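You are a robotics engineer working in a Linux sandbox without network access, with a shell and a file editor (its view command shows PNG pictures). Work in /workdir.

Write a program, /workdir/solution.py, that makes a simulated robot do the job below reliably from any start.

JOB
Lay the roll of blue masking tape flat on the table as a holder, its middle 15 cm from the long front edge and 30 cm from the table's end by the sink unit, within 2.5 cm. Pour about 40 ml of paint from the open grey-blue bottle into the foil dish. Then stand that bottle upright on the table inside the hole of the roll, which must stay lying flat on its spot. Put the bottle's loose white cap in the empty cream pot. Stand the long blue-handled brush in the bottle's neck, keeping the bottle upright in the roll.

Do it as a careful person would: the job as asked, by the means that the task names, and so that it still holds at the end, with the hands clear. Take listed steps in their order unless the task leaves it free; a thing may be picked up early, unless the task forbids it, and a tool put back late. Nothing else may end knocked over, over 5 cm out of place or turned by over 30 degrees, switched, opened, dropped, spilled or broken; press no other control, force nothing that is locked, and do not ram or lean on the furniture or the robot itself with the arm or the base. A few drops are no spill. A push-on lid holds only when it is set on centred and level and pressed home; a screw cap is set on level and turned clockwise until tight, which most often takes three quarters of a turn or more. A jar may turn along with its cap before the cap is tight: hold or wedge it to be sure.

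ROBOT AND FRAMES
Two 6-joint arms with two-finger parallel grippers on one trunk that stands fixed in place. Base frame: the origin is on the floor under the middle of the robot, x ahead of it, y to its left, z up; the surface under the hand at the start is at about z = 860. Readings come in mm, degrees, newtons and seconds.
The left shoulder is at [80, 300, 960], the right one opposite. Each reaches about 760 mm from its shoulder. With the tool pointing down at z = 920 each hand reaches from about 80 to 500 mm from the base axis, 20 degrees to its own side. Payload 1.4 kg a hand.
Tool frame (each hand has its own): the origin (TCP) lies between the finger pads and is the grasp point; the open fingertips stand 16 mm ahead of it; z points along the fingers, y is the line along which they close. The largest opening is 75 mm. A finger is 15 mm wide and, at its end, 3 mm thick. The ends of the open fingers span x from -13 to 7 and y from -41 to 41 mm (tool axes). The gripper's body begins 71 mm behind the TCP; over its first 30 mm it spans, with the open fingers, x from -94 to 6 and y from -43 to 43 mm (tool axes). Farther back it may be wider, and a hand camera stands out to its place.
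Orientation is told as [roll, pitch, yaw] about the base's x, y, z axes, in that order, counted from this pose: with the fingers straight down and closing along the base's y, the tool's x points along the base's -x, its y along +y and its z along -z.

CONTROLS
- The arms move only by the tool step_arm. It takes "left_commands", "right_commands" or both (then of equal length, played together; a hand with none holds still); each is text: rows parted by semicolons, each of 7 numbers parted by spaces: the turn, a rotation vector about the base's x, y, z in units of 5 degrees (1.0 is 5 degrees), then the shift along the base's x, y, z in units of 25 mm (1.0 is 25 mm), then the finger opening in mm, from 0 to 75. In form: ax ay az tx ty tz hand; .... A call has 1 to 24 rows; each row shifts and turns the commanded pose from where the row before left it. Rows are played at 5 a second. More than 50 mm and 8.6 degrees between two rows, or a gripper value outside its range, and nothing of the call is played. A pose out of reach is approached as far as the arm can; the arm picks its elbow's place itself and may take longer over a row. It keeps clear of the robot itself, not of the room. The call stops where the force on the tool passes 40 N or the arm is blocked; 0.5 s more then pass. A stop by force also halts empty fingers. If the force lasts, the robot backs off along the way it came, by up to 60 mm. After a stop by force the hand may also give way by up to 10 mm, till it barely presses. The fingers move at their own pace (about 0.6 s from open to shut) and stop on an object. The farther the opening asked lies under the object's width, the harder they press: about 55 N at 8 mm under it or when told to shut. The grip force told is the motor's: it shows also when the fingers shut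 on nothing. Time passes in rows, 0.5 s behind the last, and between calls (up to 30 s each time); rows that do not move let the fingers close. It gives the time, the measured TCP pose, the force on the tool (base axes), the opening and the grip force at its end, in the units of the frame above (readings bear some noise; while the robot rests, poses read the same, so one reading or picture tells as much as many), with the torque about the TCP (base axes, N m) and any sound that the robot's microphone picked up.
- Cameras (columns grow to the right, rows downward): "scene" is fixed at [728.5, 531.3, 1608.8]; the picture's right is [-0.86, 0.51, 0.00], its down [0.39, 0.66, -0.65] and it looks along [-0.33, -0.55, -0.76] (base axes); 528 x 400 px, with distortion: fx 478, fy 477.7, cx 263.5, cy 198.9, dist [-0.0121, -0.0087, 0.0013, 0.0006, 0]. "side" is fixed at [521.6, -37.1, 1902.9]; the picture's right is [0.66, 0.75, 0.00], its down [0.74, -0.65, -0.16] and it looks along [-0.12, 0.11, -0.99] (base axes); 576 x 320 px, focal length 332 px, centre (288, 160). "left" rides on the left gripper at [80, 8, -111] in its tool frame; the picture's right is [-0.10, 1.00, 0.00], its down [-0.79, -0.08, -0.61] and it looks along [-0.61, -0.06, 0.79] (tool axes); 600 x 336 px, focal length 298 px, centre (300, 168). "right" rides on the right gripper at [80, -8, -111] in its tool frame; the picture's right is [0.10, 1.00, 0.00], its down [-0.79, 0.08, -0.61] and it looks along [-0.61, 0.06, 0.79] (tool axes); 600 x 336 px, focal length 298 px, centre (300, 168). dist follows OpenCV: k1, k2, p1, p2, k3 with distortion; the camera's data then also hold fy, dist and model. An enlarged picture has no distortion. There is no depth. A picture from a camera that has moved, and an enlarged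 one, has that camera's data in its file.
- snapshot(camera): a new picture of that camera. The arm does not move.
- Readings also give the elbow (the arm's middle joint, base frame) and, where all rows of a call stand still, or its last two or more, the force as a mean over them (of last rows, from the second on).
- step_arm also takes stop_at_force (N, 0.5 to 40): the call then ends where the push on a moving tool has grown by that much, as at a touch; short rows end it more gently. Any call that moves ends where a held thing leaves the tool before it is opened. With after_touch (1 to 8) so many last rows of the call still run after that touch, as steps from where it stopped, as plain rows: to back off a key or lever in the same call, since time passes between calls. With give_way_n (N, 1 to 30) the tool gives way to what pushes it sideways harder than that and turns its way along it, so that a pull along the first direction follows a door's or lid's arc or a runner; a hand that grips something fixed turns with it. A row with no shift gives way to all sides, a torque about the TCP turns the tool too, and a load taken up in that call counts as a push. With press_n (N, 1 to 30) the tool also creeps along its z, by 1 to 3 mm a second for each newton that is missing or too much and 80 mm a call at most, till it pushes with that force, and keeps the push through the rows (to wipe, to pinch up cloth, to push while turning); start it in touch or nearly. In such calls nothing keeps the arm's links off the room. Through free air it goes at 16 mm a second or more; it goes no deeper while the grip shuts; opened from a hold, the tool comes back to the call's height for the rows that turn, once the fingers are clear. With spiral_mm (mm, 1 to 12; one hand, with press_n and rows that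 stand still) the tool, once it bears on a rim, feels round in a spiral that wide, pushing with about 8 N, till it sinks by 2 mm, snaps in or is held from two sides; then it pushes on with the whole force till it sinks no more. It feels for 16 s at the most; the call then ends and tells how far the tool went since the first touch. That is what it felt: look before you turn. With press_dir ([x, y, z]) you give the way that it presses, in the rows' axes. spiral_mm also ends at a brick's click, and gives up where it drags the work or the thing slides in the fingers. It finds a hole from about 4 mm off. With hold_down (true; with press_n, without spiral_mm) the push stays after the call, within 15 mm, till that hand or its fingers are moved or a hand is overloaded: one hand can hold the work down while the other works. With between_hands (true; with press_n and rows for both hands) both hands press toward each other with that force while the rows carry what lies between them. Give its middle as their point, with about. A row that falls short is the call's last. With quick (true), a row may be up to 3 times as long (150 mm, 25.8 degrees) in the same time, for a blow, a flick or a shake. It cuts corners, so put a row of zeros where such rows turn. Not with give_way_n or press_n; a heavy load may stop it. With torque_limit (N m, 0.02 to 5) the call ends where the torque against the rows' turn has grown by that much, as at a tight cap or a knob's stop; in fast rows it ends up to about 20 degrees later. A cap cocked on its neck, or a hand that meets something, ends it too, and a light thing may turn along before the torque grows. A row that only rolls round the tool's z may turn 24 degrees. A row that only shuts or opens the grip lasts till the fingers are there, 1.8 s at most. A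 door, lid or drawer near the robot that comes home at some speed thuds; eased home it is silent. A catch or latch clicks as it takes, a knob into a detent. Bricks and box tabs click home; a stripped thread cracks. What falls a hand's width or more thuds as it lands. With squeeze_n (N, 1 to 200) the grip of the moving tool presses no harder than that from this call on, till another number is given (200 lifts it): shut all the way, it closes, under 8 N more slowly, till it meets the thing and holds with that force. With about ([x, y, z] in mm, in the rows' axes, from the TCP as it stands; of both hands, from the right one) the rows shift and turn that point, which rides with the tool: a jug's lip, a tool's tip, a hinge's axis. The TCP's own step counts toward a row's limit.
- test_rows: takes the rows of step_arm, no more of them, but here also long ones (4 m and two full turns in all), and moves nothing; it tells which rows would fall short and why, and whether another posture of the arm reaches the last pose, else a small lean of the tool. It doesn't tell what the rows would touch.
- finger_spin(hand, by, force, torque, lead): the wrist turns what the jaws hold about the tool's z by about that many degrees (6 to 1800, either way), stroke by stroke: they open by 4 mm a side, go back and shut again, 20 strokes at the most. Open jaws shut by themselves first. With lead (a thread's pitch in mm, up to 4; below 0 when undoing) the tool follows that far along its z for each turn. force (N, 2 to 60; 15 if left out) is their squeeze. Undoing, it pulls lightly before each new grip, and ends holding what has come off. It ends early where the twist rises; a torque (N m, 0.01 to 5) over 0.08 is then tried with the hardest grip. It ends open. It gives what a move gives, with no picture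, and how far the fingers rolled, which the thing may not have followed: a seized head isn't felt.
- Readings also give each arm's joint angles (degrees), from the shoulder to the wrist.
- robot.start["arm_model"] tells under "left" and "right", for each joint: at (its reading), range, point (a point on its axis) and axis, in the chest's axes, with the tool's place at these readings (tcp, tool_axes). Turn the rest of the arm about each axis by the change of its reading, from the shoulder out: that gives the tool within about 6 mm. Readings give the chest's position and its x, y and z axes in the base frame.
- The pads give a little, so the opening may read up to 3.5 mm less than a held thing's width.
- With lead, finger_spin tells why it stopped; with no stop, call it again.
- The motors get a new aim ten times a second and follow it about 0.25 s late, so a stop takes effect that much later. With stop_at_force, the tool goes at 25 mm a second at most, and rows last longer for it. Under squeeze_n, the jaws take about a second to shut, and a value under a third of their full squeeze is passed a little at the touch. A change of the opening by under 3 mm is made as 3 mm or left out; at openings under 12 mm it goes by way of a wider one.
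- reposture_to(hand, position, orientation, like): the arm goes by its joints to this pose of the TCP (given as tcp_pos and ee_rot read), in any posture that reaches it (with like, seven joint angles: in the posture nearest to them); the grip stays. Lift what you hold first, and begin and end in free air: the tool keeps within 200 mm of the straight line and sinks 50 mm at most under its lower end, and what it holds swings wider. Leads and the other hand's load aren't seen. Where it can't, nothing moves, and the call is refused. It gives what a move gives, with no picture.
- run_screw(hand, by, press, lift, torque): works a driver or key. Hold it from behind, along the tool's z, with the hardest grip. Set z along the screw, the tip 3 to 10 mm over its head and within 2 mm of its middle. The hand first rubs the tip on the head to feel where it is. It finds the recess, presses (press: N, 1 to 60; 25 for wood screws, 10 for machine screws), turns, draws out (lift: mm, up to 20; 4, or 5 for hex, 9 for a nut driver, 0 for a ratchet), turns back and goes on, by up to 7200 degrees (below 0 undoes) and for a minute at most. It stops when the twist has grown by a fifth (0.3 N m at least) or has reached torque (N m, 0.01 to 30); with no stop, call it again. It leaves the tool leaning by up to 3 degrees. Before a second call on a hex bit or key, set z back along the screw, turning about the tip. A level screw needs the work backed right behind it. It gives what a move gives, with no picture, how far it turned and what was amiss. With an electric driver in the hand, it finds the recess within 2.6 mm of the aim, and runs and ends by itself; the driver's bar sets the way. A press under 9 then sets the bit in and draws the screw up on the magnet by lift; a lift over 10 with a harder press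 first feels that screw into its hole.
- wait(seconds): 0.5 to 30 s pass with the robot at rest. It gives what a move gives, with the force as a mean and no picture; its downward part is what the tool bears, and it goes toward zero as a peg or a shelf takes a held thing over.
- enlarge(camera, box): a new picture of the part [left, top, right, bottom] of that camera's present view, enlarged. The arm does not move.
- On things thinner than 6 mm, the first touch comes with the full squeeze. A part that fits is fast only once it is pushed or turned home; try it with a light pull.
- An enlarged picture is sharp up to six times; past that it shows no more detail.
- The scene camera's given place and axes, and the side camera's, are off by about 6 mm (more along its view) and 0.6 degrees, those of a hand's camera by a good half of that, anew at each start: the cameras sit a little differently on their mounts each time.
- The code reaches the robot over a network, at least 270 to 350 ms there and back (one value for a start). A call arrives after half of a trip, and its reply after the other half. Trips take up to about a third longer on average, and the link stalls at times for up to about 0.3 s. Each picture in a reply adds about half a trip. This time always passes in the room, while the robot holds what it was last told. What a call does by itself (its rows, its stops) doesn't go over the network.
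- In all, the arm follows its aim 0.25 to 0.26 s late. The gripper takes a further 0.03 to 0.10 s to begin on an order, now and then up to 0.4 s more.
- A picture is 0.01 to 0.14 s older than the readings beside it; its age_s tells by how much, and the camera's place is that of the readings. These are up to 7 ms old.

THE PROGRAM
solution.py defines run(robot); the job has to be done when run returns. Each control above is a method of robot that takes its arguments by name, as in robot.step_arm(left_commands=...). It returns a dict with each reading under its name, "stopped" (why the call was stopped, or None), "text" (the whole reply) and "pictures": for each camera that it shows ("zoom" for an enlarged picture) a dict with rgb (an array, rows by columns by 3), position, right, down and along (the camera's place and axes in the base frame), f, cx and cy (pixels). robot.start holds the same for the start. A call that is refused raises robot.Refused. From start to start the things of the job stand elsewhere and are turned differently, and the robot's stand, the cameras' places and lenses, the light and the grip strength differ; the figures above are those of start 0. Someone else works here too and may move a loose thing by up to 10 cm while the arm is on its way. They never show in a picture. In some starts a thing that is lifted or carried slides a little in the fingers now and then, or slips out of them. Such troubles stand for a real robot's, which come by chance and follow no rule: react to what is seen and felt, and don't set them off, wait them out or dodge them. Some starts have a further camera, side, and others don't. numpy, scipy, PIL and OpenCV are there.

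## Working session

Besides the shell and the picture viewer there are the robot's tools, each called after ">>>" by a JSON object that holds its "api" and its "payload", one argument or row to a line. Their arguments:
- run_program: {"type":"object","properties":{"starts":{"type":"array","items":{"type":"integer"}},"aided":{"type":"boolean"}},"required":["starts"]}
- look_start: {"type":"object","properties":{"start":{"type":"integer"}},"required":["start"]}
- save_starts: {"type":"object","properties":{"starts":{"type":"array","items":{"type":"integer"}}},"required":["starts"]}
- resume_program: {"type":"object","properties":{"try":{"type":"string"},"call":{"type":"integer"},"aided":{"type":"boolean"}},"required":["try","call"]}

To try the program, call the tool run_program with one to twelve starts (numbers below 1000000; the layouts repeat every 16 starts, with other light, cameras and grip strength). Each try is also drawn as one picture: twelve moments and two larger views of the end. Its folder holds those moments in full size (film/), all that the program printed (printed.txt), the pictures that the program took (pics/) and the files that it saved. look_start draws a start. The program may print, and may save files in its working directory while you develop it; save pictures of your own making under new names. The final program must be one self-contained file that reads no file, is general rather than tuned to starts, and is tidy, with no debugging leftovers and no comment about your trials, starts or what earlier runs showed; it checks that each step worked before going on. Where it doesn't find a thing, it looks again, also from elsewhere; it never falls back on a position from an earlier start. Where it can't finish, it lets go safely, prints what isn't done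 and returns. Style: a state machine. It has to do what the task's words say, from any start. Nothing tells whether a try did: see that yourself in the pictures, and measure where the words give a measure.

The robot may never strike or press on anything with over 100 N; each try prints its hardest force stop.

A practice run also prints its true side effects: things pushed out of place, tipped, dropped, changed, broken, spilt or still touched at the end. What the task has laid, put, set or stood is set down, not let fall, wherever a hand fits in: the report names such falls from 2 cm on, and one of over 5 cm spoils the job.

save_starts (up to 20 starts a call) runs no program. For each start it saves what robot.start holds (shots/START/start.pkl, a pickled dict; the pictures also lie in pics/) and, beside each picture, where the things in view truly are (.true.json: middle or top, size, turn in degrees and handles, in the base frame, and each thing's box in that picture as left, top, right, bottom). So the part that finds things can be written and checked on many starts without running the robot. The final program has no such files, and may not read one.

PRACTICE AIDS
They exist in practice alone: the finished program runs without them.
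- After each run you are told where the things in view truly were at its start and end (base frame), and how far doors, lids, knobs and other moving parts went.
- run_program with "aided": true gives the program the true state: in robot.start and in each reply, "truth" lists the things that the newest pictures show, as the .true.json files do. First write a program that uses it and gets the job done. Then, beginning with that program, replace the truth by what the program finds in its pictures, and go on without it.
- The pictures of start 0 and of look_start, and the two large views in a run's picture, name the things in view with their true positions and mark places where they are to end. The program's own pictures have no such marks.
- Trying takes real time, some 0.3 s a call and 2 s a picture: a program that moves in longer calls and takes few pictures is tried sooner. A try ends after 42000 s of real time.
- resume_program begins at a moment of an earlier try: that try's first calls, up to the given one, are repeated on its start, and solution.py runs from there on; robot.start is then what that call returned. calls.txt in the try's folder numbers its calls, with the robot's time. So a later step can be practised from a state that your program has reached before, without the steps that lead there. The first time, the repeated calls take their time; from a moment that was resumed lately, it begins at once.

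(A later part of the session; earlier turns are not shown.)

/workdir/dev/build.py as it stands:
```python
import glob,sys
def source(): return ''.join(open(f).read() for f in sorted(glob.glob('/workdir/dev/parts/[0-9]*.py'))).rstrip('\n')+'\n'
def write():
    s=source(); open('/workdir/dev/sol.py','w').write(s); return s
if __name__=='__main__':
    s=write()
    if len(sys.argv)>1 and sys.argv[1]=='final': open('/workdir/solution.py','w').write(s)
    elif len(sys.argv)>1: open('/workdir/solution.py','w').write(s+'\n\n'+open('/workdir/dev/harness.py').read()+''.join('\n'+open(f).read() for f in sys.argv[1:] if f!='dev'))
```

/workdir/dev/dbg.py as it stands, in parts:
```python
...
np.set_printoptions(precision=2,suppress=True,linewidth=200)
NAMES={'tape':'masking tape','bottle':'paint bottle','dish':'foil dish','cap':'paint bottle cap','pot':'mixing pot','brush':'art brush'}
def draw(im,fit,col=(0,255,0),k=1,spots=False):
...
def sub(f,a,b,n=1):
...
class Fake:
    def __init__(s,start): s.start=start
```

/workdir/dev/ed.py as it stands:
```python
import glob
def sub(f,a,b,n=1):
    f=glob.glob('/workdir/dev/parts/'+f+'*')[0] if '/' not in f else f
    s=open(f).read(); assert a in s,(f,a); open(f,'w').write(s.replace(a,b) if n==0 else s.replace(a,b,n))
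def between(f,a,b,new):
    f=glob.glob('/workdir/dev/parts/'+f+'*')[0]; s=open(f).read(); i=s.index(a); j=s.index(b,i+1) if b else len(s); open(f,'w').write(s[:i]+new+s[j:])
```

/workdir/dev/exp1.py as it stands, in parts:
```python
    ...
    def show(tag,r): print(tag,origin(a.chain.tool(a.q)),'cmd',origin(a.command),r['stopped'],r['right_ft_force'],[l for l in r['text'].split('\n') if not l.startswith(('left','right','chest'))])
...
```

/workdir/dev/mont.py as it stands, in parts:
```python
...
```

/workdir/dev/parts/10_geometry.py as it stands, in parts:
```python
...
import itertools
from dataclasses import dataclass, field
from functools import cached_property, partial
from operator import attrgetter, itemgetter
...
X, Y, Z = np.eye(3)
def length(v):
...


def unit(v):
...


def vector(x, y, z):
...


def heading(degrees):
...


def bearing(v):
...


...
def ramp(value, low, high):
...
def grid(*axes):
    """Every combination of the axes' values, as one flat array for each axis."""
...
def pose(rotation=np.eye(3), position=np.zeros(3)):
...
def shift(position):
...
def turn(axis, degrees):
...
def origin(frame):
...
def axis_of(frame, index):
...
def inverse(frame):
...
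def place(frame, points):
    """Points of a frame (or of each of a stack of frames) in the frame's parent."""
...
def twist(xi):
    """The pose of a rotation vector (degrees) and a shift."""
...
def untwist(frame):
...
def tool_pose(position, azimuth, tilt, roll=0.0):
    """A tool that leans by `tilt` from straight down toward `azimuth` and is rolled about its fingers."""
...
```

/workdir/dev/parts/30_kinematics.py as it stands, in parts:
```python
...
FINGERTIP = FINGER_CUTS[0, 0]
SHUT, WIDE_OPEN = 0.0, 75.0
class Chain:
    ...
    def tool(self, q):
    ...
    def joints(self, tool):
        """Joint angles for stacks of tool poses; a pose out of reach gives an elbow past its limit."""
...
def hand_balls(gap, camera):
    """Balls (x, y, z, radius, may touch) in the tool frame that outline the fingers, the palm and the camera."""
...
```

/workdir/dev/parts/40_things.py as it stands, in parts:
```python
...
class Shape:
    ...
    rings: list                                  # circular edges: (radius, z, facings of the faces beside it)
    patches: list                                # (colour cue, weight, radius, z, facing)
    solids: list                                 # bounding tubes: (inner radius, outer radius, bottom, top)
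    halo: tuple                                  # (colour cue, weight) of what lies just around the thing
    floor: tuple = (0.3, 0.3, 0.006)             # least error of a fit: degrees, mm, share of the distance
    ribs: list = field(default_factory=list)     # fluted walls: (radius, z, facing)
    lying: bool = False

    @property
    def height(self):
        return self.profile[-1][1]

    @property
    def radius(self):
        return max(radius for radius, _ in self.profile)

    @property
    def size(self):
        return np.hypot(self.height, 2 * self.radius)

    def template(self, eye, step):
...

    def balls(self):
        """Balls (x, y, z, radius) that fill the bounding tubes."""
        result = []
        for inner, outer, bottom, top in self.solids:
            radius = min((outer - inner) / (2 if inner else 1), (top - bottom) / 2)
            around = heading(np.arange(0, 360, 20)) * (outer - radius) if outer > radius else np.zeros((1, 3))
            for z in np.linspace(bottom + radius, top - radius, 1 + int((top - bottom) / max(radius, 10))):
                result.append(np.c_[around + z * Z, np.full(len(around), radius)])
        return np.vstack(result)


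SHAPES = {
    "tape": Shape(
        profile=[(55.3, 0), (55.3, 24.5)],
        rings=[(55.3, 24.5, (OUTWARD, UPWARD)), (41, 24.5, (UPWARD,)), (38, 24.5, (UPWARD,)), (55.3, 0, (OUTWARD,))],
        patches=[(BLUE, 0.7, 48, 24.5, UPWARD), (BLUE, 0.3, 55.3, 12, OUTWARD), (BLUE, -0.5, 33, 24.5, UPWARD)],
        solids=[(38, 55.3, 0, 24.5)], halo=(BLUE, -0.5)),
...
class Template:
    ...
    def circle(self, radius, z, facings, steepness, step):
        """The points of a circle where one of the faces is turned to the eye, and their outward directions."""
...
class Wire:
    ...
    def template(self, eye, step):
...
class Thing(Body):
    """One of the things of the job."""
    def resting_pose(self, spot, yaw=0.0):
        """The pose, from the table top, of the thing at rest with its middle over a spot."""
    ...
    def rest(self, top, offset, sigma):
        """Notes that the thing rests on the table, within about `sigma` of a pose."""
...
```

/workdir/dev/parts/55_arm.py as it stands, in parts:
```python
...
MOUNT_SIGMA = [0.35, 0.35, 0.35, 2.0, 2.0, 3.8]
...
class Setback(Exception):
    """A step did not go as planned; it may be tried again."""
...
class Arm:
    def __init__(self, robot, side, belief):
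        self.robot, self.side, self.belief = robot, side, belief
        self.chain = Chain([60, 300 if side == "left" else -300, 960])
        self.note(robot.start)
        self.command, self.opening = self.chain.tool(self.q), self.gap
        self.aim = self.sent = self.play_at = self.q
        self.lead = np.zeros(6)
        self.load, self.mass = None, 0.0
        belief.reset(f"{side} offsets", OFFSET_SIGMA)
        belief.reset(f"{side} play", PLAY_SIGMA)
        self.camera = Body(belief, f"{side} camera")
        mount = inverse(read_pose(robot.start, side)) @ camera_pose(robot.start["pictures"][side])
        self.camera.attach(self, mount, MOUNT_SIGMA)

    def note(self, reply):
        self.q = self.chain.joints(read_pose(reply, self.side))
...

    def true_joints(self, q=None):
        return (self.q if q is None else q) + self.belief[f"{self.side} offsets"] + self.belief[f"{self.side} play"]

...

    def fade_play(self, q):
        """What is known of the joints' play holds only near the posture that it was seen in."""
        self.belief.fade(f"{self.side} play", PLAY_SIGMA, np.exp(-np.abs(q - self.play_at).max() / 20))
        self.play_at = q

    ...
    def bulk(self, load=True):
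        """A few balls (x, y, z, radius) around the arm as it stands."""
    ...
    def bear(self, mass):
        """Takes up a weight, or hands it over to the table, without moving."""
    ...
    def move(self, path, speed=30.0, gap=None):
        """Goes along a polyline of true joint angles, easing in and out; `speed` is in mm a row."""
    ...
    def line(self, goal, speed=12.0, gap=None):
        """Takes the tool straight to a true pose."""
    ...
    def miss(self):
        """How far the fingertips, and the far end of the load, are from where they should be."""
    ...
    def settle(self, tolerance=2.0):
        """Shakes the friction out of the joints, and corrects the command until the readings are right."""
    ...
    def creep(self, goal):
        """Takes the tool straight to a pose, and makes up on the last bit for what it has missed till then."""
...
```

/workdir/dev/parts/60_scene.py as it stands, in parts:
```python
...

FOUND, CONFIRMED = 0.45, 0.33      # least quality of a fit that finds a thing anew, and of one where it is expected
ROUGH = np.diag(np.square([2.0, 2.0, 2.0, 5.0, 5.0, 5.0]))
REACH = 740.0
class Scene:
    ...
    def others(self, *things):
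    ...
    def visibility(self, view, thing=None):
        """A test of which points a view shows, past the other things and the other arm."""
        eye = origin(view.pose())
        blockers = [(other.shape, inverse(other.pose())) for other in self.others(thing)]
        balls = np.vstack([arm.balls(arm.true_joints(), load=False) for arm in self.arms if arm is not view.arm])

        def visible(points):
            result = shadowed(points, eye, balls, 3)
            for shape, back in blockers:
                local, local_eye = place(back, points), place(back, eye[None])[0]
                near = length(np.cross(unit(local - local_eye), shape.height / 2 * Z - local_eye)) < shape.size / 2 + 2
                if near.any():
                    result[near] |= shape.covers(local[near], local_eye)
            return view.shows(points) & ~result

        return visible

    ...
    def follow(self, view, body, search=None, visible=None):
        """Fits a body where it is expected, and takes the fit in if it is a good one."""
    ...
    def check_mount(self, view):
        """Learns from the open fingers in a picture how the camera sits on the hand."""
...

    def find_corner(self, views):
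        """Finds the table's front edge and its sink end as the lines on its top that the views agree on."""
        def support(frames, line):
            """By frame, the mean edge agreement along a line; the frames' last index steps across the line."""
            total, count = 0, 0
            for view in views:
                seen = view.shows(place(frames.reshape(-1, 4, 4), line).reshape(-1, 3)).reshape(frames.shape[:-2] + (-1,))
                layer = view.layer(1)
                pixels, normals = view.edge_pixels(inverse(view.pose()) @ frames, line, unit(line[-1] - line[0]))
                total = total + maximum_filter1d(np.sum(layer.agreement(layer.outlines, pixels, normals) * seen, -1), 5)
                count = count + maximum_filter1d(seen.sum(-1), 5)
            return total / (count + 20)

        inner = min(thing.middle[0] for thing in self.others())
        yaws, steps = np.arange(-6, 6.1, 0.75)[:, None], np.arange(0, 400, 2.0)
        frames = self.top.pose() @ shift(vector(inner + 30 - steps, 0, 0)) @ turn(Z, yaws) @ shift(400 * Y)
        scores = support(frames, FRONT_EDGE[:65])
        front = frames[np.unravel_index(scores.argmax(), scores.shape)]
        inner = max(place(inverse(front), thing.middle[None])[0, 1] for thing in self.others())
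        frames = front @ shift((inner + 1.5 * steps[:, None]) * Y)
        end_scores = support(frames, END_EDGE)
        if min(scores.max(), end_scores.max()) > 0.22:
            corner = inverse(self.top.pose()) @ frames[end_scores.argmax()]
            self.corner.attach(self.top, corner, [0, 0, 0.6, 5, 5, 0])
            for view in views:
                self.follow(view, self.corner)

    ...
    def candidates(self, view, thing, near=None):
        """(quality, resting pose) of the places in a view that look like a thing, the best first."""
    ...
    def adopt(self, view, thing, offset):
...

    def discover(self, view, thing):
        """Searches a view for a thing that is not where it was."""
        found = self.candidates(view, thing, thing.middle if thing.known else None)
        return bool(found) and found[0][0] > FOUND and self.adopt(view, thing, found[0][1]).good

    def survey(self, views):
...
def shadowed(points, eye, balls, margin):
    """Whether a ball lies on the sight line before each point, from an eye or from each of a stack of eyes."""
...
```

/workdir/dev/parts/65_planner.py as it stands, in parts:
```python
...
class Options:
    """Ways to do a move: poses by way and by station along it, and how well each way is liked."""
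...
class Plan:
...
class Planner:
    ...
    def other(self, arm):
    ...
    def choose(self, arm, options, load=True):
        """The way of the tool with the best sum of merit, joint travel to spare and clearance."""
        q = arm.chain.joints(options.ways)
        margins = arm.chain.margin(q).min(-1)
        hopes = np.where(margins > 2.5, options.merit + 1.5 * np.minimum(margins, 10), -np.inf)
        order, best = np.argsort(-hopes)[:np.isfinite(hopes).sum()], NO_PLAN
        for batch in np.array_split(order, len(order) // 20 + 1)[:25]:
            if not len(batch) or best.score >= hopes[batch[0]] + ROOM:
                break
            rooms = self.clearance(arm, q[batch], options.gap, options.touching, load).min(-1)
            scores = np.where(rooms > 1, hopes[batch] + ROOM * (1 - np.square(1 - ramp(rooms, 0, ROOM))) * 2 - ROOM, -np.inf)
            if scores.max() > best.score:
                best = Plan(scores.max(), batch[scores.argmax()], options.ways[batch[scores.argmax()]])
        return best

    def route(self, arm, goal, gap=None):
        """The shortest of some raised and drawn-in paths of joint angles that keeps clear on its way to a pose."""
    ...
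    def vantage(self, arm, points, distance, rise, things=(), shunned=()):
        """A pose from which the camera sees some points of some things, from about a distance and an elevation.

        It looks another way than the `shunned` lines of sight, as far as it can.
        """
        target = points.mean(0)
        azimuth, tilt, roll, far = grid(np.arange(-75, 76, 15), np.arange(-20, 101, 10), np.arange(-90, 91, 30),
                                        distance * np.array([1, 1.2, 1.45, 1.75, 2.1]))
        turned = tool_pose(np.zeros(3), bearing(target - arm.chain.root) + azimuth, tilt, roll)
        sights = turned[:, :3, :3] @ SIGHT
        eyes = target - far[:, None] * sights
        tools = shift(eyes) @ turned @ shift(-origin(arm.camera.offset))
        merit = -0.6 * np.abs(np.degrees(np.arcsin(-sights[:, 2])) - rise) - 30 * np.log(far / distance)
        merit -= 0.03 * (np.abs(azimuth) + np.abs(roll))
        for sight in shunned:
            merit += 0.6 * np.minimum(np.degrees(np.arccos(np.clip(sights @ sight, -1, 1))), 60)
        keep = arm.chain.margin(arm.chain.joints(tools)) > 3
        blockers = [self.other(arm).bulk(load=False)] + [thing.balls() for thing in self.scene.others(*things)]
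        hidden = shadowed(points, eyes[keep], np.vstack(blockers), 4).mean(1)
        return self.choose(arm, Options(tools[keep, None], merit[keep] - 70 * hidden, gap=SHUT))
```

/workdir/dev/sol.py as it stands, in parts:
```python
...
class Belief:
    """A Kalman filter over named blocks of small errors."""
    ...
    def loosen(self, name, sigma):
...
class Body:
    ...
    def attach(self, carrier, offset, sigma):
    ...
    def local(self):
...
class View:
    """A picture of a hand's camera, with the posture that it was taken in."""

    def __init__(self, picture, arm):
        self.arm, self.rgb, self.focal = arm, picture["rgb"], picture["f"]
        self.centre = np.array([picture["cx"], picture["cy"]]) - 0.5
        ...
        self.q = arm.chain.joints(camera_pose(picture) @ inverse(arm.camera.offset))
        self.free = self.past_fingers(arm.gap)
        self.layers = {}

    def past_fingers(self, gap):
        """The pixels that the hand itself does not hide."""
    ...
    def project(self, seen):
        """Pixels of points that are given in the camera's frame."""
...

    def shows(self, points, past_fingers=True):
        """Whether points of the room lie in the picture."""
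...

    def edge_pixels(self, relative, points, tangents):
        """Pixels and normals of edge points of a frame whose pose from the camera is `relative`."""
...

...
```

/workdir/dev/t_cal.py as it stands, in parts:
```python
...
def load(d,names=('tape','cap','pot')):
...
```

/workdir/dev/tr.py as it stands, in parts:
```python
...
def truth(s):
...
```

```bash
cd /workdir/dev; python - <<'EOF'
from ed import *
sub('65','''        hopes = np.where(margins > 2.5, options.merit + 1.5 * np.minimum(margins, 10), -np.inf)
''','''        strain = np.abs(q[..., 4:] - [90, 0]).sum(-1).max(-1)
        hopes = np.where(margins > 2.5, options.merit - 1.5 * np.maximum(10 - margins, 0) - 0.03 * strain, -np.inf)
''')
sub('65','best.score >= hopes[batch[0]] + ROOM:','best.score >= hopes[batch[0]]:')
sub('65','hopes[batch] + ROOM * (1 - np.square(1 - ramp(rooms, 0, ROOM))) * 2 - ROOM, -np.inf)','hopes[batch] - 40 * ramp(rooms, ROOM, 0) ** 2, -np.inf)')
sub('65','''        merit -= 0.03 * (np.abs(azimuth) + np.abs(roll))
''','')
sub('65','''        hidden = shadowed(points, eyes[keep], np.vstack(blockers), 4).mean(1)
        return self.choose(arm, Options(tools[keep, None], merit[keep] - 70 * hidden, gap=SHUT))
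''','''        framed = arm.lens.frames(place(inverse(tools[keep] @ arm.camera.offset), points), border=15)
        shown = framed & ~shadowed(points, eyes[keep], np.vstack(blockers), 4)
        return self.choose(arm, Options(tools[keep, None], merit[keep] + 90 * shown.mean(1), gap=SHUT))
''')
between('50','    def shows(self','    def edge_pixels','''    def frames(self, seen, border=3, past_fingers=True):
        """Whether points that are given in the camera's frame lie in the picture."""
        pixels = self.project(seen)
        index = np.clip(np.round(pixels), 0, self.size - 1).astype(int)
        inside = (seen[..., 2] > 30) & np.all(np.abs(pixels - self.size / 2) < self.size / 2 - border, -1)
        return inside & (self.free[index[..., 1], index[..., 0]] | (not past_fingers))

    def shows(self, points, past_fingers=True):
        """Whether points of the room lie in the picture."""
        return self.frames(place(inverse(self.pose()), points), past_fingers=past_fingers)

''')
sub('50','''    def __init__(self, picture, arm):
        self.arm, self.rgb''','''    def __init__(self, picture, arm, gap=None):
        self.arm, self.rgb''')
sub('50','self.past_fingers(arm.gap)','self.past_fingers(arm.gap if gap is None else gap)')
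sub('55','''        self.camera.attach(self, mount, MOUNT_SIGMA)
''','''        self.camera.attach(self, mount, MOUNT_SIGMA)
        self.lens = View(robot.start["pictures"][side], self, SHUT)
''')
sub('55','''    def fade_play(self, q):''','''    def view(self, around=None):
        """A new picture of the hand's camera, enlarged around some points if these are given."""
        if around is None:
            picture = self.robot.snapshot(camera=self.side)["pictures"][self.side]
        else:
            pixels, size = self.lens.project(place(inverse(self.camera.pose()), around)), self.lens.size
            half = size / 2 * np.clip(((np.ptp(pixels, axis=0) + 30) / size).max(), 1 / 6, 1)
            middle = np.clip((pixels.min(0) + pixels.max(0)) / 2, half, size - half)
            box = [int(round(value)) for value in (*middle - half, *middle + half)]
            picture = self.robot.enlarge(camera=self.side, box=box)["pictures"]["zoom"]
        view = View(picture, self)
        self.q = view.q
        return view

    def fade_play(self, q):''')
sub('60','''        balls = np.vstack([arm.balls(arm.true_joints(), load=False) for arm in self.arms if arm is not view.arm])
''','''        balls = np.vstack([arm.bulk(load=False) for arm in self.arms if arm is not view.arm])
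''')
sub('60','result = shadowed(points, eye, balls, 3)','result = shadowed(points, eye, balls, 0)')
sub('60','''    def discover(self, view, thing):
        """Searches a view for a thing that is not where it was."""
        found = self.candidates(view, thing, thing.middle if thing.known else None)
        return bool(found) and found[0][0] > FOUND and self.adopt(view, thing, found[0][1]).good
''','''    def discover(self, view, thing, least=FOUND):
        """Searches a view for a thing that is not where it was."""
        found = self.candidates(view, thing, thing.middle)
        return bool(found) and found[0][0] > least and self.adopt(view, thing, found[0][1]).good

    def review(self, view, wanted=None):
        """Brings up to date what a view shows, searching for what has plainly gone.  Gives the things seen."""
        if view.arm.gap > 20 and not view.arm.load:
            self.check_mount(view)
        things = sorted(self.others(), key=lambda thing: thing is not wanted)
        fits = {thing: self.follow(view, thing) for thing in things}
        seen = {thing for thing in things if fits[thing].good}
        for thing in things:
            gone = fits[thing].share > 0.7 and fits[thing].quality < 0.2
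            if thing not in seen and thing.carrier is self.top and (gone or thing is wanted):
                if self.discover(view, thing, FOUND if thing is wanted else PLAIN):
                    seen.add(thing)
        return seen
''')
sub('60','''FOUND, CONFIRMED = 0.45, 0.33      # least quality of a fit that finds a thing anew, and of one where it is expected
''','''CONFIRMED, FOUND, PLAIN = 0.33, 0.45, 0.62     # least quality of a fit: where expected, when sought, when not sought
''')
sub('40','''    def balls(self):
        balls = self.shape.balls()''','''    def outline(self):
        """Some points all over the thing's outer wall."""
        heights = np.linspace(0, self.shape.height, 3 + int(self.shape.height // 60))
        radii = np.interp(heights, *np.transpose(self.shape.profile)[::-1])
        points = radii[:, None, None] * heading(np.arange(0, 360, 60)) + heights[:, None, None] * Z
        return place(self.pose(), points.reshape(-1, 3))

    def balls(self):
        balls = self.shape.balls()''')
EOF
cat > parts/70_grips.py <<'EOF'
# ----------------------------------------------------------------------------------------------------
# Ways to hold the things and to put them in their places.  A grip is the tool's pose in the thing's frame.
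# ----------------------------------------------------------------------------------------------------

@dataclass
class Handling:
    width: float         # between the fingers
    opening: float
    squeeze: float       # N
    mass: float          # kg
    grips: np.ndarray
    merits: np.ndarray


def tape_handling():
    """By its wall, one finger in the hole."""
    tilt, side = grid([0, 15, 25, 35, 45], [-1, 1])
    height = 4 + FINGERTIP * np.cos(np.radians(tilt)) + 4 * np.sin(np.radians(tilt))
    return Handling(18, 42, 25, 0.1, tool_pose(vector(0, 46 * side, height), 0, tilt), -0.15 * tilt)


def bottle_handling():
    """From the side, over its middle."""
    tilt, height = grid([62, 70, 78], [80, 90, 100])
    merits = -0.2 * np.abs(tilt - 72) - 0.2 * (height - 80)
    return Handling(51, WIDE_OPEN, 30, 0.27, tool_pose(vector(0, 0, height), 0, tilt), merits)


def cap_handling():
    """By the very fingertips, so that it can be lowered deep into the pot."""
    tilt = np.array([0.0, 15, 30, 45])
    return Handling(30, 56, 12, 0.0, tool_pose(11 * Z, 0, tilt) @ shift((4 - FINGERTIP) * Z), -0.1 * tilt)


def brush_handling(places=(57,), rolls=(0,)):
    """Across the handle, with the bristles toward the camera's side unless the roll is 180."""
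    along, pitch, roll = grid(places, [-20, -10, 0, 10, 20, 30, 40], rolls)
    grips = shift(along[:, None] * Z) @ turn(Y, -90.0) @ tool_pose(np.zeros(3), 180.0, pitch, roll) @ shift((3.5 - FINGERTIP) * Z)
    return Handling(6, 32, 20, 0.0, grips, -0.15 * np.abs(pitch))


def along_fingers(tools, distances):
    return tools[:, None] @ shift(np.asarray(distances, float)[:, None] * Z)


def raised(tools, heights):
    return shift(np.asarray(heights, float)[:, None] * Z) @ tools[:, None]


def at_rest(thing, poses, grip):
    """The tool's poses, and their merits, for a thing that rests in any of some poses and is spun about its axis."""
    spins = np.arange(-20, 21, 5.0) if thing.shape.lying else np.arange(0, 360, 10.0)
    if thing.shape.lying:
        up = poses[..., 2, :3]
        poses = poses @ turn(Z, bearing(up) - bearing(np.cross(axis_of(grip, 1), Z) * np.sign(axis_of(grip, 0)[2])))
    tools = (poses[:, None] @ turn(Z, spins) @ grip).reshape(-1, 4, 4)
    return tools, np.tile(-0.6 * np.abs(spins) * thing.shape.lying, len(poses))


def to_pick(scene, thing, opening, grip):
    """Stations: well before the thing, just before it, at it, and lifted."""
    tools, merit = at_rest(thing, thing.pose()[None], grip)
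    ways = np.concatenate([along_fingers(tools, [-85, -30, 0]), raised(tools, [30])], 1)
    return Options(ways, merit, (thing, scene.top), opening)


def to_set_down(scene, thing, poses, grip, hover=30, into=None):
    """Stations: over the place, down on it, and drawn back."""
    tools, merit = at_rest(thing, poses, grip)
    ways = np.concatenate([raised(tools, [hover, 0]), along_fingers(tools, [-75])], 1)
    return Options(ways, merit, (thing, scene.top, into))


def into_pot(scene, grip):
    """Stations: before the pot, over its rim, and as deep in it as the fingers fit."""
    cap, pot = scene.things["cap"], scene.things["pot"]
    azimuth, tilt, roll = grid(np.arange(-90, 91, 15), np.arange(0, 61, 7.5), np.arange(-90, 91, 30))
    turned = tool_pose(np.zeros(3), azimuth, tilt, roll)
    hand = hand_balls(CAP_RELEASE, np.zeros(3))
    rims = 15.3 * heading(np.arange(0, 360, 30)) + np.array([0, cap.shape.height])[:, None, None] * Z
    points = place(turned, np.vstack([hand[hand[:, 4] > 0, :3], place(inverse(grip), rims.reshape(-1, 3))]))
    lowest = points[..., 2].min(1)
    heights = points[..., 2] - lowest[:, None]
    cap_tilt = np.degrees(np.arccos(np.clip(axis_of(turned @ inverse(grip), 2)[:, 2], -1, 1)))
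    ways, merits = [], []
    for level in np.arange(12, 48, 4.0):
        walls = np.interp(level + heights, [0, 60, 62, 68], [26, 31, 31, 100])
        centres = np.zeros((len(turned), 2))
        for step in 12 * 0.8 ** np.arange(20):
            offsets = points[..., :2] - centres[:, None]
            tightest = np.arange(len(turned)), np.argmin(walls - length(offsets), 1)
            centres += step * unit(offsets[tightest])
        spare = np.min(walls - length(points[..., :2] - centres[:, None]), 1)
        tools = shift(origin(pot.pose()) + np.c_[-centres, level - lowest]) @ turned
        over = shift((pot.shape.height + 12 - level) * Z) @ tools
        ways.append(np.concatenate([along_fingers(over, [-45, 0]), tools[:, None]], 1))
        merits.append(np.where(spare > 1.5, -level - 5 * np.maximum(4.5 - spare, 0) - 0.15 * cap_tilt, -np.inf))
    return Options(np.concatenate(ways), np.concatenate(merits), (cap, pot))


CAP_RELEASE = 35.0
BRUSH_DEPTHS = np.array([-35, -10, 25, 60, 100, 140.0])      # of the bristles' tip under the bottle's lip


def into_bottle(scene, arm, grip):
    """Stations: the brush's tip at each of BRUSH_DEPTHS, and the hand drawn back."""
    brush, bottle = scene.things["brush"], scene.things["bottle"]
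    neck = place(bottle.pose(), (bottle.shape.height - 4) * Z[None])[0]
    azimuth, first, last = grid(np.arange(-40, 41, 10), [-8, 0, 6, 12, 18], [-7, -3, 0, 5])
    leans = first[:, None] + (last - first)[:, None] * ramp(BRUSH_DEPTHS, 25, 120)
    facing = shift(neck) @ turn(Z, bearing(neck - arm.chain.root) + azimuth)
    poses = facing[:, None] @ turn(Y, 180 - leans) @ shift((BRUSH_DEPTHS[:, None] - 4 - brush.shape.height) * Z)
    tools = poses @ turn(Z, 180 - bearing(axis_of(grip, 2))) @ grip
    ways = np.concatenate([tools, along_fingers(tools[:, -1], [-50])], 1)
    return Options(ways, -0.6 * np.abs(first) - 0.5 * np.abs(last), (brush, bottle, scene.top, scene.things["tape"]))


EOF
python - <<'EOF'
import sys; sys.path.insert(0,'/workdir/dev')
from dbg import *
b=Belief(); t=Thing(b,'brush',SHAPES['brush']); P=t.resting_pose(np.array([500,0,0.]),180.)
print(P)
h=brush_handling((57,),(0,180))
for g in h.grips[[4,5,8,9]]:
    T,m=at_rest(t,P[None],g); print(T[4]); 
EOF
```

```text
[[ -0.   -0.   -1.  612.5]
 [  0.   -1.    0.   -0. ]
 [ -1.    0.    0.    4.5]
 [  0.    0.    0.    1. ]]
[[ -1.    0.    0.  555.5]
 [  0.    1.    0.   -0. ]
 [  0.    0.   -1.   17. ]
 [  0.    0.    0.    1. ]]
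[[  1.   -0.    0.  555.5]
 [ -0.   -1.    0.   -0. ]
 [  0.   -0.   -1.   17. ]
 [  0.    0.    0.    1. ]]
[[ -0.94   0.     0.34 551.22]
 [  0.     1.    -0.    -0.  ]
 [ -0.34   0.    -0.94  16.25]
 [  0.     0.     0.     1.  ]]
[[  0.94  -0.     0.34 551.22]
 [ -0.    -1.     0.    -0.  ]
 [  0.34  -0.    -0.94  16.25]
 [  0.     0.     0.     1.  ]]
```

```bash
cd /workdir/dev; python - <<'EOF'
from ed import *
sub('70','''    if thing.shape.lying:
        up = poses[..., 2, :3]
        poses = poses @ turn(Z, bearing(up) - bearing(np.cross(axis_of(grip, 1), Z) * np.sign(axis_of(grip, 0)[2])))
''','')
EOF
cat > parts/75_worker.py <<'EOF'
# ----------------------------------------------------------------------------------------------------
# Skills: looking, picking up and setting down
# ----------------------------------------------------------------------------------------------------

# Postures of the left arm (the right one's are mirrored): azimuth and distance from its root, height, tilt, roll.
PARKED = (15, 230, 1070, 15, 0)
SURVEY_POSTURES = [(-35, 300, 1070, 18, 0), (-40, 490, 1090, 33, -70), (0, 480, 1090, 28, 80), (5, 280, 1070, 16, 0)]
WIDER_POSTURES = [(-20, 380, 1100, 5, 0), (-60, 420, 1080, 20, -30), (30, 400, 1090, 20, 40)]


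def posture(arm, azimuth, distance, height, tilt, roll):
    mirror = np.sign(arm.chain.root[1])
    position = arm.chain.root * [1, 1, 0] + distance * heading(mirror * azimuth) + height * Z
    return tool_pose(position, mirror * azimuth, tilt, mirror * roll)


class Worker:
    def __init__(self, robot):
        belief = Belief()
        self.left, self.right = self.arms = [Arm(robot, side, belief) for side in ("left", "right")]
        self.scene = Scene(belief, self.arms)
        self.planner = Planner(self.scene)
        self.handling = None
        for arm in self.arms:
            self.scene.check_mount(View(robot.start["pictures"][arm.side], arm))

    @property
    def free_arms(self):
        return [arm for arm in self.arms if not arm.load]

    def travel(self, arm, goal, gap=None):
        arm.move(self.planner.route(arm, goal, gap), 18.0 if arm.load else 33.0, gap)

    def park(self, *arms):
        for arm in arms:
            goal = posture(arm, *PARKED)
            if length(origin(arm.pose()) - origin(goal)) > 40:
                self.travel(arm, goal)

    def survey(self, postures):
        """Looks over the table with both hands, and finds what is not known yet."""
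        self.park(*self.free_arms)
        views = []
        for arm in self.free_arms:
            for angles in postures:
                self.travel(arm, posture(arm, *angles), SHUT)
                views.append(arm.view())
            self.park(arm)
        self.scene.survey(views)
        if self.scene.others() and not self.scene.corner.known:
            self.scene.find_corner(views)

    def go_to_see(self, arm, points, things, distance=280.0, rise=50.0, shunned=()):
        """Takes a free hand to where its camera shows some points.  Gives its line of sight."""
        plan = self.planner.vantage(arm, points, distance, rise, things, shunned)
        if not plan:
            raise Setback(f"the {arm.side} hand finds no place to look from")
        self.travel(arm, plan.way[0], SHUT)
        return plan.way[0][:3, :3] @ SIGHT

    def nearest_free_arm(self, point):
        return min(self.free_arms, key=lambda arm: length(point - arm.chain.root))

    def find(self, thing):
        """Makes sure where a resting thing is: from near where it was, from elsewhere, then from all over."""
        if thing.known:
            arm, sights = self.nearest_free_arm(thing.middle), []
            self.park(*(other for other in self.free_arms if other is not arm))
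            for distance in (300.0, 360.0):
                sights.append(self.go_to_see(arm, thing.outline(), [thing], distance, shunned=sights))
                if thing in self.scene.review(arm.view(), thing):
                    return
        thing.carrier = None
        for postures in (SURVEY_POSTURES, WIDER_POSTURES):
            self.survey(postures)
            if thing.known:
                return
        raise Setback(f"the {thing.name} is not to be found")

    def stays(self, arm, thing):
        """Whether a hand's camera shows a resting thing where it was.  If not, the thing is found anew."""
        before = thing.offset
        if thing not in self.scene.review(arm.view(), thing):
            self.find(thing)
            return False
        return thing.offset is before

    def best_grip(self, thing, handling, arms, *later):
        """A plan whose way is (arm, grip): the best one for picking a thing up and for the moves that come later."""
        plans = []
        for arm, (grip, merit) in itertools.product(arms, zip(handling.grips, handling.merits)):
            score = merit + self.planner.choose(arm, to_pick(self.scene, thing, handling.opening, grip)).score
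            for options in later:
                score += self.planner.choose(arm, options(arm, grip)).score if np.isfinite(score) else 0
            if np.isfinite(score):
                plans.append(Plan(score, way=(arm, grip)))
        return best_of(plans)

    def pick(self, thing, handling, arms, *later):
        """Picks a thing up and lifts it a little.  Gives the arm that holds it."""
        self.park(*self.free_arms)
        for _ in range(4):
            chosen = self.best_grip(thing, handling, arms, *later)
            if not chosen:
                raise Setback(f"there is no good grip on the {thing.name}")
            arm, grip = chosen.way
            options = partial(to_pick, self.scene, thing, handling.opening, grip)
            self.park(self.planner.other(arm))
            plan = self.planner.choose(arm, options())
            self.travel(arm, plan.way[0], handling.opening)
            if self.stays(arm, thing):
                arm.line(options().ways[plan.index, 1])
                arm.settle()
                if self.stays(arm, thing):
                    self.take(arm, thing, handling, grip, options().ways[plan.index, 2])
                    return arm
        raise Setback(f"the {thing.name} does not stay where it is")

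    def take(self, arm, thing, handling, grip, goal):
        arm.creep(shift(-TOUCH * thing.shape.lying * Z) @ goal)
        arm.grip(SHUT, squeeze_n=handling.squeeze)
        if not -4.5 < arm.gap - handling.width < 4:
            raise Setback(f"the fingers missed the {thing.name}")
        off_plan = twist(untwist(inverse(arm.pose()) @ goal) * [0, 1, 0, 1, 0, 1])
        thing.attach(arm, off_plan @ inverse(grip), IN_HAND_SIGMA)
        arm.load, self.handling = thing, handling
        arm.bear(handling.mass)
        arm.line(shift(30 * Z) @ goal, 8)
        arm.settle(3.0)
        self.check_hold(arm)

    def holds(self, arm):
        return arm.load is not None and arm.gap > max(self.handling.width / 2, 1.5)

    def check_hold(self, arm):
        if not self.holds(arm):
            raise Setback(f"the {arm.load.name} has slipped out of the fingers")

    def check_load(self, arm, view):
        """Finds in a view how a thing sits in a hand by now.  Tells whether it was seen."""
        self.check_hold(arm)
        for slide in (0.7, 3.0):
            self.scene.belief.loosen(arm.load.name, slide * IN_HAND_SIGMA)
            if self.scene.follow(view, arm.load).good:
                return True
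        return False

    def plan_for(self, arm, options):
        plan = self.planner.choose(arm, options(arm, arm.grip_pose))
        if not plan:
            raise Setback(f"the {arm.side} arm cannot take the {arm.load.name} there")
        return plan

    def set_down(self, arm, way):
        """Lowers the load from over its place, lets the table take it, lets go and draws back."""
        thing, (_, down, back) = arm.load, way
        arm.line(shift(12 * Z) @ down, 6)
        arm.settle()
        arm.creep(shift(-TOUCH * Z) @ down)
        mass = arm.mass
        arm.bear(0.0)
        if np.min(thing.outline()[:, 2]) > self.scene.top.height + 10:
            arm.bear(mass)
            raise Setback(f"the {thing.name} does not get down to the table")
        self.let_go(arm, self.handling.opening)
        arm.line(back)

    def let_go(self, arm, opening, sigma=4.0):
        """Opens the fingers, and takes it that their load comes to rest right under where it is."""
        thing = arm.load
        offset = thing.resting_pose(thing.middle, bearing(axis_of(thing.pose(), 2)))
        arm.grip(opening)
        thing.rest(self.scene.top, offset, sigma)
        arm.load = None

    def spare_places(self, thing, near, shunned):
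        """Resting poses on the free strip of the table, and their merits, that keep off a `shunned` spot."""
        spots = place(self.scene.corner.pose(), vector(*grid(np.arange(70, 220, 35), np.arange(-900, -80, 35)), 0))
        spots = spots[length((spots - shunned)[:, :2]) > 70 + thing.shape.size / 2 * thing.shape.lying + thing.shape.radius]
        yaws = np.arange(0, 360, 30.0) if thing.shape.lying else np.zeros(1)
        poses = self.scene.top.pose() @ thing.resting_pose(spots[:, None], yaws).reshape(-1, 4, 4)
        merits = -0.05 * np.repeat(length((spots - near)[:, :2]), len(yaws))
        points = place(poses, thing.shape.balls()[:, :3])
        room = np.min([other.distance(points).min(1) for other in self.scene.others(thing)], 0) - thing.shape.balls()[0, 3]
        return poses[room > 25], merits[room > 25]


TOUCH = 3.0      # a hand is sent this far past a touch, which its soft joints take up
IN_HAND_SIGMA = np.array([1.5, 1.5, 0, 1.5, 1.5, 2.0])


EOF
cat > parts/90_job.py <<'EOF'
# ----------------------------------------------------------------------------------------------------
# The job
# ----------------------------------------------------------------------------------------------------

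TAPE_SPOT = np.array([150.0, -300.0, 0.0])      # from the table's corner: in from the front edge, and along it


class State(Enum):
    SURVEY = "find the things"
    LAY_TAPE = "lay the tape roll on its spot"
    POUR = "pour the paint into the dish"
    STAND_BOTTLE = "stand the bottle in the roll"
    STOW_CAP = "put the cap in the pot"
    STAND_BRUSH = "stand the brush in the bottle"
    INSPECT = "check the result"
    FINISHED = "finished"


class Job:
    def __init__(self, robot):
        self.worker = Worker(robot)
        self.scene, self.planner = self.worker.scene, self.worker.planner
        self.tape, self.bottle, self.dish, self.cap, self.pot, self.brush = self.scene.things.values()
        self.done, self.setbacks = set(), Counter()
        self.handlers = {State.SURVEY: self.survey, State.LAY_TAPE: self.lay_tape, State.POUR: self.pour,
                         State.STAND_BOTTLE: self.stand_bottle, State.STOW_CAP: self.stow_cap,
                         State.STAND_BRUSH: self.stand_brush, State.INSPECT: self.inspect}

    def run(self):
        state = State.SURVEY
        while state is not State.FINISHED:
            try:
                self.handlers[state]()
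            except Setback as setback:
                print(f"Setback while trying to {state.value}: {setback}")
                return
            state = list(State)[list(State).index(state) + 1]

    @property
    def spot(self):
        return place(self.scene.corner.pose(), TAPE_SPOT[None])[0]

    def survey(self):
        for arm in self.worker.arms:
            arm.line(shift(np.array([-30.0, 0, 110])) @ arm.pose(), 25)
        self.worker.survey(SURVEY_POSTURES)
        if len(self.scene.others()) < len(self.scene.things) or not self.scene.corner.known:
            self.worker.survey(WIDER_POSTURES)

    def lay_tape(self):
        worker, tape = self.worker, self.tape

        def on_spot(_, grip):
            return to_set_down(self.scene, tape, shift(self.spot)[None], grip)

        arm = worker.pick(tape, tape_handling(), worker.arms, on_spot)
        plan = worker.plan_for(arm, on_spot)
        worker.travel(arm, plan.way[0])
        view = arm.view()
        worker.check_load(arm, view)
        self.scene.follow(view, self.scene.corner)
        worker.set_down(arm, on_spot(arm, arm.grip_pose).ways[plan.index])
        worker.stays(arm, tape)
        print("tape off", tape.middle - self.spot)

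    def in_roll(self, _, grip):
        return to_set_down(self.scene, self.bottle, self.tape.pose()[None], grip, hover=45, into=self.tape)

    def pour(self):
        self.worker.pick(self.bottle, bottle_handling(), [self.worker.right], self.in_roll)

    def stand_bottle(self):
        worker, bottle, tape = self.worker, self.bottle, self.tape
        arm = bottle.carrier
        watcher = self.planner.other(arm)
        plan = worker.plan_for(arm, self.in_roll)
        worker.travel(arm, plan.way[0])
        arm.settle()
        worker.go_to_see(watcher, np.vstack([tape.outline(), bottle.outline()]), [tape, bottle], 280, 35)
        view = watcher.view()
        worker.check_load(arm, view)
        self.scene.review(view, tape)
        way = self.in_roll(arm, arm.grip_pose).ways[plan.index]
        arm.line(way[0])
        worker.set_down(arm, way)
        self.scene.review(watcher.view(), bottle)
        print("bottle off", bottle.middle - tape.middle)

    def stow_cap(self):
        worker, cap, pot = self.worker, self.cap, self.pot

        def in_pot(_, grip):
            return into_pot(self.scene, grip)

        arm = worker.pick(cap, cap_handling(), worker.arms, in_pot)
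        worker.check_load(arm, arm.view())
        plan = worker.plan_for(arm, in_pot)
        worker.travel(arm, plan.way[0])
        worker.stays(arm, pot)
        arm.line(in_pot(arm, arm.grip_pose).ways[plan.index, 1])
        arm.settle(1.5)
        worker.stays(arm, pot)
        before, over, down = in_pot(arm, arm.grip_pose).ways[plan.index]
        arm.line(over)
        arm.creep(down)
        print("cap low", cap.outline()[:, 2].min() - self.scene.top.height, arm.miss())
        worker.let_go(arm, CAP_RELEASE)
        cap.attach(pot, shift(4 * Z), [0, 0, 0, 8, 8, 1])
        arm.line(over, 8)
        arm.line(before)
        self.scene.review(arm.view())

    def stand_brush(self):
        worker, brush, bottle = self.worker, self.brush, self.bottle
        in_neck = partial(into_bottle, self.scene)
        worker.park(*worker.arms)
        worker.find(brush)
        worker.park(*worker.arms)
        direct = worker.best_grip(brush, brush_handling(), worker.arms, in_neck)
        print("direct", direct.score)
        arm = worker.pick(brush, brush_handling(), worker.arms, in_neck)
        watcher = self.planner.other(arm)
        plan = worker.plan_for(arm, in_neck)
        worker.travel(arm, plan.way[0])
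        sights = []
        for station in (0, 1):
            arm.settle(1.5)
            points = np.vstack([brush.outline()[6:], bottle.outline()[6:]])
            sights.append(worker.go_to_see(watcher, points, [brush, bottle], 300, 20, sights))
            self.scene.follow(watcher.view(bottle.outline()), bottle)
            view = watcher.view(brush.outline())
            worker.check_load(arm, view) if station == 0 else self.scene.follow(view, brush)
            way = in_neck(arm, arm.grip_pose).ways[plan.index]
            arm.line(way[1])
        arm.settle(1.5)
        watcher.view(np.array([bottle.middle + 40 * Z, bottle.middle + 120 * Z]))
        arm.line(way[2], 5)
        watcher.view(np.array([bottle.middle + 40 * Z, bottle.middle + 120 * Z]))
        arm.move(arm.chain.joints(way[3:-1]), 7)
        offset = inverse(bottle.pose()) @ brush.pose()
        worker.let_go(arm, 50)
        brush.attach(bottle, offset, [8, 8, 0, 14, 14, 4])
        arm.line(way[-1], 8)
        self.scene.review(watcher.view())

    def inspect(self):
        self.worker.park(*self.worker.arms)


def run(robot):
    Job(robot).run()
EOF
python - <<'EOF'
from ed import *
sub('10','''from dataclasses import dataclass, field
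''','''from collections import Counter
from dataclasses import dataclass, field
from enum import Enum
''')
sub('55','''    def true_joints(self, q=None):''','''    @property
    def grip_pose(self):
        return inverse(self.load.local())

    def true_joints(self, q=None):''')
EOF
cat > harness.py <<'EOF'
# ---- development harness (not part of the final program) ----
import sys as _sys, pickle as _pickle, time as _time, traceback as _tb
_sys.path.insert(0,'/workdir/dev')
_NAMES={'tape':'masking tape','bottle':'paint bottle','dish':'foil dish','cap':'paint bottle cap','pot':'mixing pot','brush':'art brush'}
class _Proxy:
    def __init__(s,robot): s._r=robot; s.start=robot.start; s.Refused=robot.Refused; s.log=[]; s.truth={}; s.t=0; s.npic=0; s.see(robot.start)
    def see(s,r):
        s.t=r.get('t',s.t)
        for t in r.get('truth',[]) or []: s.truth[t['name']]=t
    def __getattr__(s,name):
        def call(**k):
            r=getattr(s._r,name)(**k); s.log.append((name,k,r)); s.see(r)
            if r.get('pictures'): s.npic+=1
            if r.get('stopped'): print('   STOPPED call',len(s.log),r['stopped'])
            for l in r.get('text','').split('\n'):
                if 'sound' in l or 'hear' in l: print('   SOUND call',len(s.log),l)
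            return r
        return call
_P=None; _CROPS=[]; _JOB=None
def _crop(fit,label,size=200):
    v=fit.view; u=v.project(place(fit.now,fit.template.points)); u=np.clip(u,-100,700); c=(u.min(0)+u.max(0))/2; h=np.ptp(u,axis=0).max()*.6+8; k=size/2/h
    M=np.array([[k,0,size/2-k*c[0]],[0,k,size/2-k*c[1]]]); im=cv2.warpAffine(np.ascontiguousarray(v.rgb[...,::-1]),M,(size,size),flags=cv2.INTER_LINEAR)
    for p,sh in zip(u,fit.edge_shown):
        if sh: cv2.circle(im,tuple(int(round(a)) for a in M@[*p,1]),1 if size>300 else 0,(0,255,0) if fit.good else (0,0,255),-1)
    cv2.putText(im,label,(2,12),0,.42,(0,255,255),1); return im
_follow=Scene.follow
def _logged_follow(self,view,body,*a,**k):
    fit=_follow(self,view,body,*a,**k)
    if fit.share>0.2 and _P is not None and not _QUIET[0]:
        m=fit.twist@np.linalg.solve(fit.spread,fit.twist); t=_P.truth.get(_NAMES.get(body.name))
        print(f"      fit p{_P.npic} {view.arm.side[0]} {body.name:7s} {'ok ' if fit.good else 'BAD'} q={fit.quality:.2f} c={fit.colour:.2f} o={fit.outline:.2f} sh={fit.share:.2f} m={m:.1f} d={fit.distance:.0f}",body.middle.round(1),('err',(body.middle-t['centre']).round(1)) if t else '')
        if body.name not in('fingers','corner'): _CROPS.append(_crop(fit,f'p{_P.npic} {body.name} {fit.quality:.2f} m{m:.0f}'))
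    return fit
Scene.follow=_logged_follow
_QUIET=[False]
def _trace(cls,name,show=lambda a,r:'',quiet=False):
    f=getattr(cls,name)
    def g(self,*a,**k):
        t0=_time.process_time(); q=_QUIET[0]; _QUIET[0]=q or quiet
        try: r=f(self,*a,**k)
        finally: _QUIET[0]=q
        if _P is not None: print(f'   [{len(_P.log)} t={_P.t:.0f}] {name} cpu={_time.process_time()-t0:.1f}',show((self,)+a,r))
        return r
    setattr(cls,name,g)
def _tool(T): return f'at {origin(T).round()} tilt {np.degrees(np.arccos(-T[2,2])):.0f} az {bearing(axis_of(T,2)):.0f}'
_trace(Scene,'survey',lambda a,r:{t.name:t.middle.round().tolist() for t in a[0].others()},True)
_trace(Scene,'find_corner',lambda a,r:origin(a[0].corner.pose()).round() if a[0].corner.known else None,True)
_trace(Scene,'discover',lambda a,r:(a[2].name,r))
_trace(Worker,'travel',lambda a,r:(a[1].side,_tool(a[2]),a[1].q.round().tolist()))
_trace(Worker,'best_grip',lambda a,r:(a[1].name,round(float(r.score),1),r.way and (r.way[0].side,_tool(r.way[1]))))
_trace(Worker,'plan_for',lambda a,r:(round(float(r.score),1),_tool(r.way[-1])))
_trace(Arm,'settle',lambda a,r:round(float(a[0].miss()),1))
_trace(Arm,'creep',lambda a,r:(origin(a[0].chain.tool(a[0].q))-origin(a[0].chain.tool(a[0].aim))).round(1))
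_trace(Arm,'grip',lambda a,r:(a[0].gap,_tool(a[0].pose())))
for _n in ('survey','lay_tape','pour','stand_bottle','stow_cap','stand_brush','inspect'): _trace(Job,_n,lambda a,r:'=======================')
def _save():
    from mont import mont
    for _,_,r in _P.log:
        for p in (r.get('pictures') or {}).values(): p['jpg']=cv2.imencode('.png',p.pop('rgb'))[1]
    _pickle.dump({'start':_P.start,'log':_P.log},open('log.pkl','wb'))
    for i in range(0,len(_CROPS),40):
        c=_CROPS[i:i+40]; c=c+[c[0]*0]*(-len(c)%8); cv2.imwrite(f'crops{i//40}.jpg',np.vstack([np.hstack(c[j:j+8]) for j in range(0,len(c),8)]))
def main(robot):
    global _JOB
    _JOB=Job(robot); _JOB.run()
def run(robot):
    global _P
    real=_sys.stdout; _sys.stdout=open('out.txt','w',buffering=1); np.set_printoptions(precision=2,suppress=True,linewidth=200,legacy='1.25' if np.__version__>'2' else False)
    _P=_Proxy(robot)
    try: main(_P)
    except Exception: _tb.print_exc(file=_sys.stdout); print(_tb.format_exc()[-400:],file=real)
    finally: _save(); _sys.stdout.close(); _sys.stdout=real
    print(''.join(l for l in open('out.txt') if not l.startswith(' '))[-700:])
EOF
python build.py dev; python -c "import sys; sys.path.insert(0,'/workdir'); import solution"
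```

```text
(no output)
```

>>> {"api": "run_program", "payload": {
  "starts": [3],
  "aided": true
}}

```text
start 3: the program ran to its end; ended at 315 s after 114 calls; force stops 0; side effects: none; picture: runs/011_start3/film.png
truly, at the start (base frame, mm): masking tape middle [496.0, 246.0, 872.0], turned 104.0 degrees; steel table top [880.0, -300.0, 860.0], turned -180.0 degrees; paint bottle middle [483.0, -60.0, 933.0], turned -177.0 degrees; foil dish middle [537.0, -220.0, 872.0], turned 9.0 degrees; paint bottle cap middle [500.0, 0.0, 868.0], turned -180.0 degrees; mixing pot middle [651.0, -57.0, 890.0], turned 75.0 degrees; art brush middle [583.0, -337.0, 865.0], turned 173.0 degrees; paint blue top [483.0, -60.0, 864.0], turned -177.0 degrees; glue stick middle [740.0, -320.0, 904.0], turned -90.0 degrees; glue stick cap middle [740.0, -320.0, 943.0], turned -90.0 degrees; flower painting middle [755.0, 320.0, 860.0], turned -169.0 degrees; rubber stamp middle [740.0, -420.0, 899.0], turned -102.0 degrees; blunt pencil middle [758.0, -222.0, 864.0], turned -91.0 degrees; blunt pencil middle [771.0, -258.0, 864.0], turned -82.0 degrees; sun painting middle [770.0, 205.0, 860.0], turned 172.0 degrees; blunt pencil middle [778.0, -191.0, 864.0], turned -97.0 degrees
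truly, at the end (base frame, mm): masking tape middle [571.0, 101.0, 872.0], turned 82.0 degrees; steel table top [880.0, -300.0, 860.0], turned -180.0 degrees; paint bottle middle [574.0, 101.0, 933.0], turned 174.0 degrees; foil dish middle [537.0, -220.0, 872.0], turned 9.0 degrees; paint bottle cap middle [656.0, -57.0, 872.0], turned 151.0 degrees; mixing pot middle [651.0, -57.0, 890.0], turned 75.0 degrees; art brush middle [583.0, -337.0, 865.0], turned 173.0 degrees; paint blue top [574.0, 101.0, 864.0], turned 174.0 degrees
truly, parts that move: ink pad lid turns from 0 (shut) to 115 (open) degrees: -0 at the start, -0 to -0 on the way, -0 at the end; turntable plate turns from 0 (shut) to 360 (open) degrees: 0 at the start, 0 to 0 on the way, 0 at the end
tape off [ 2.46  2.83 12.25]
bottle off [ 3.37 -0.23 60.75]
cap low 32.57199475024345 1.9738231717563712
direct -inf
Setback while trying to stand the brush in the bottle: there is no good grip on the brush
```

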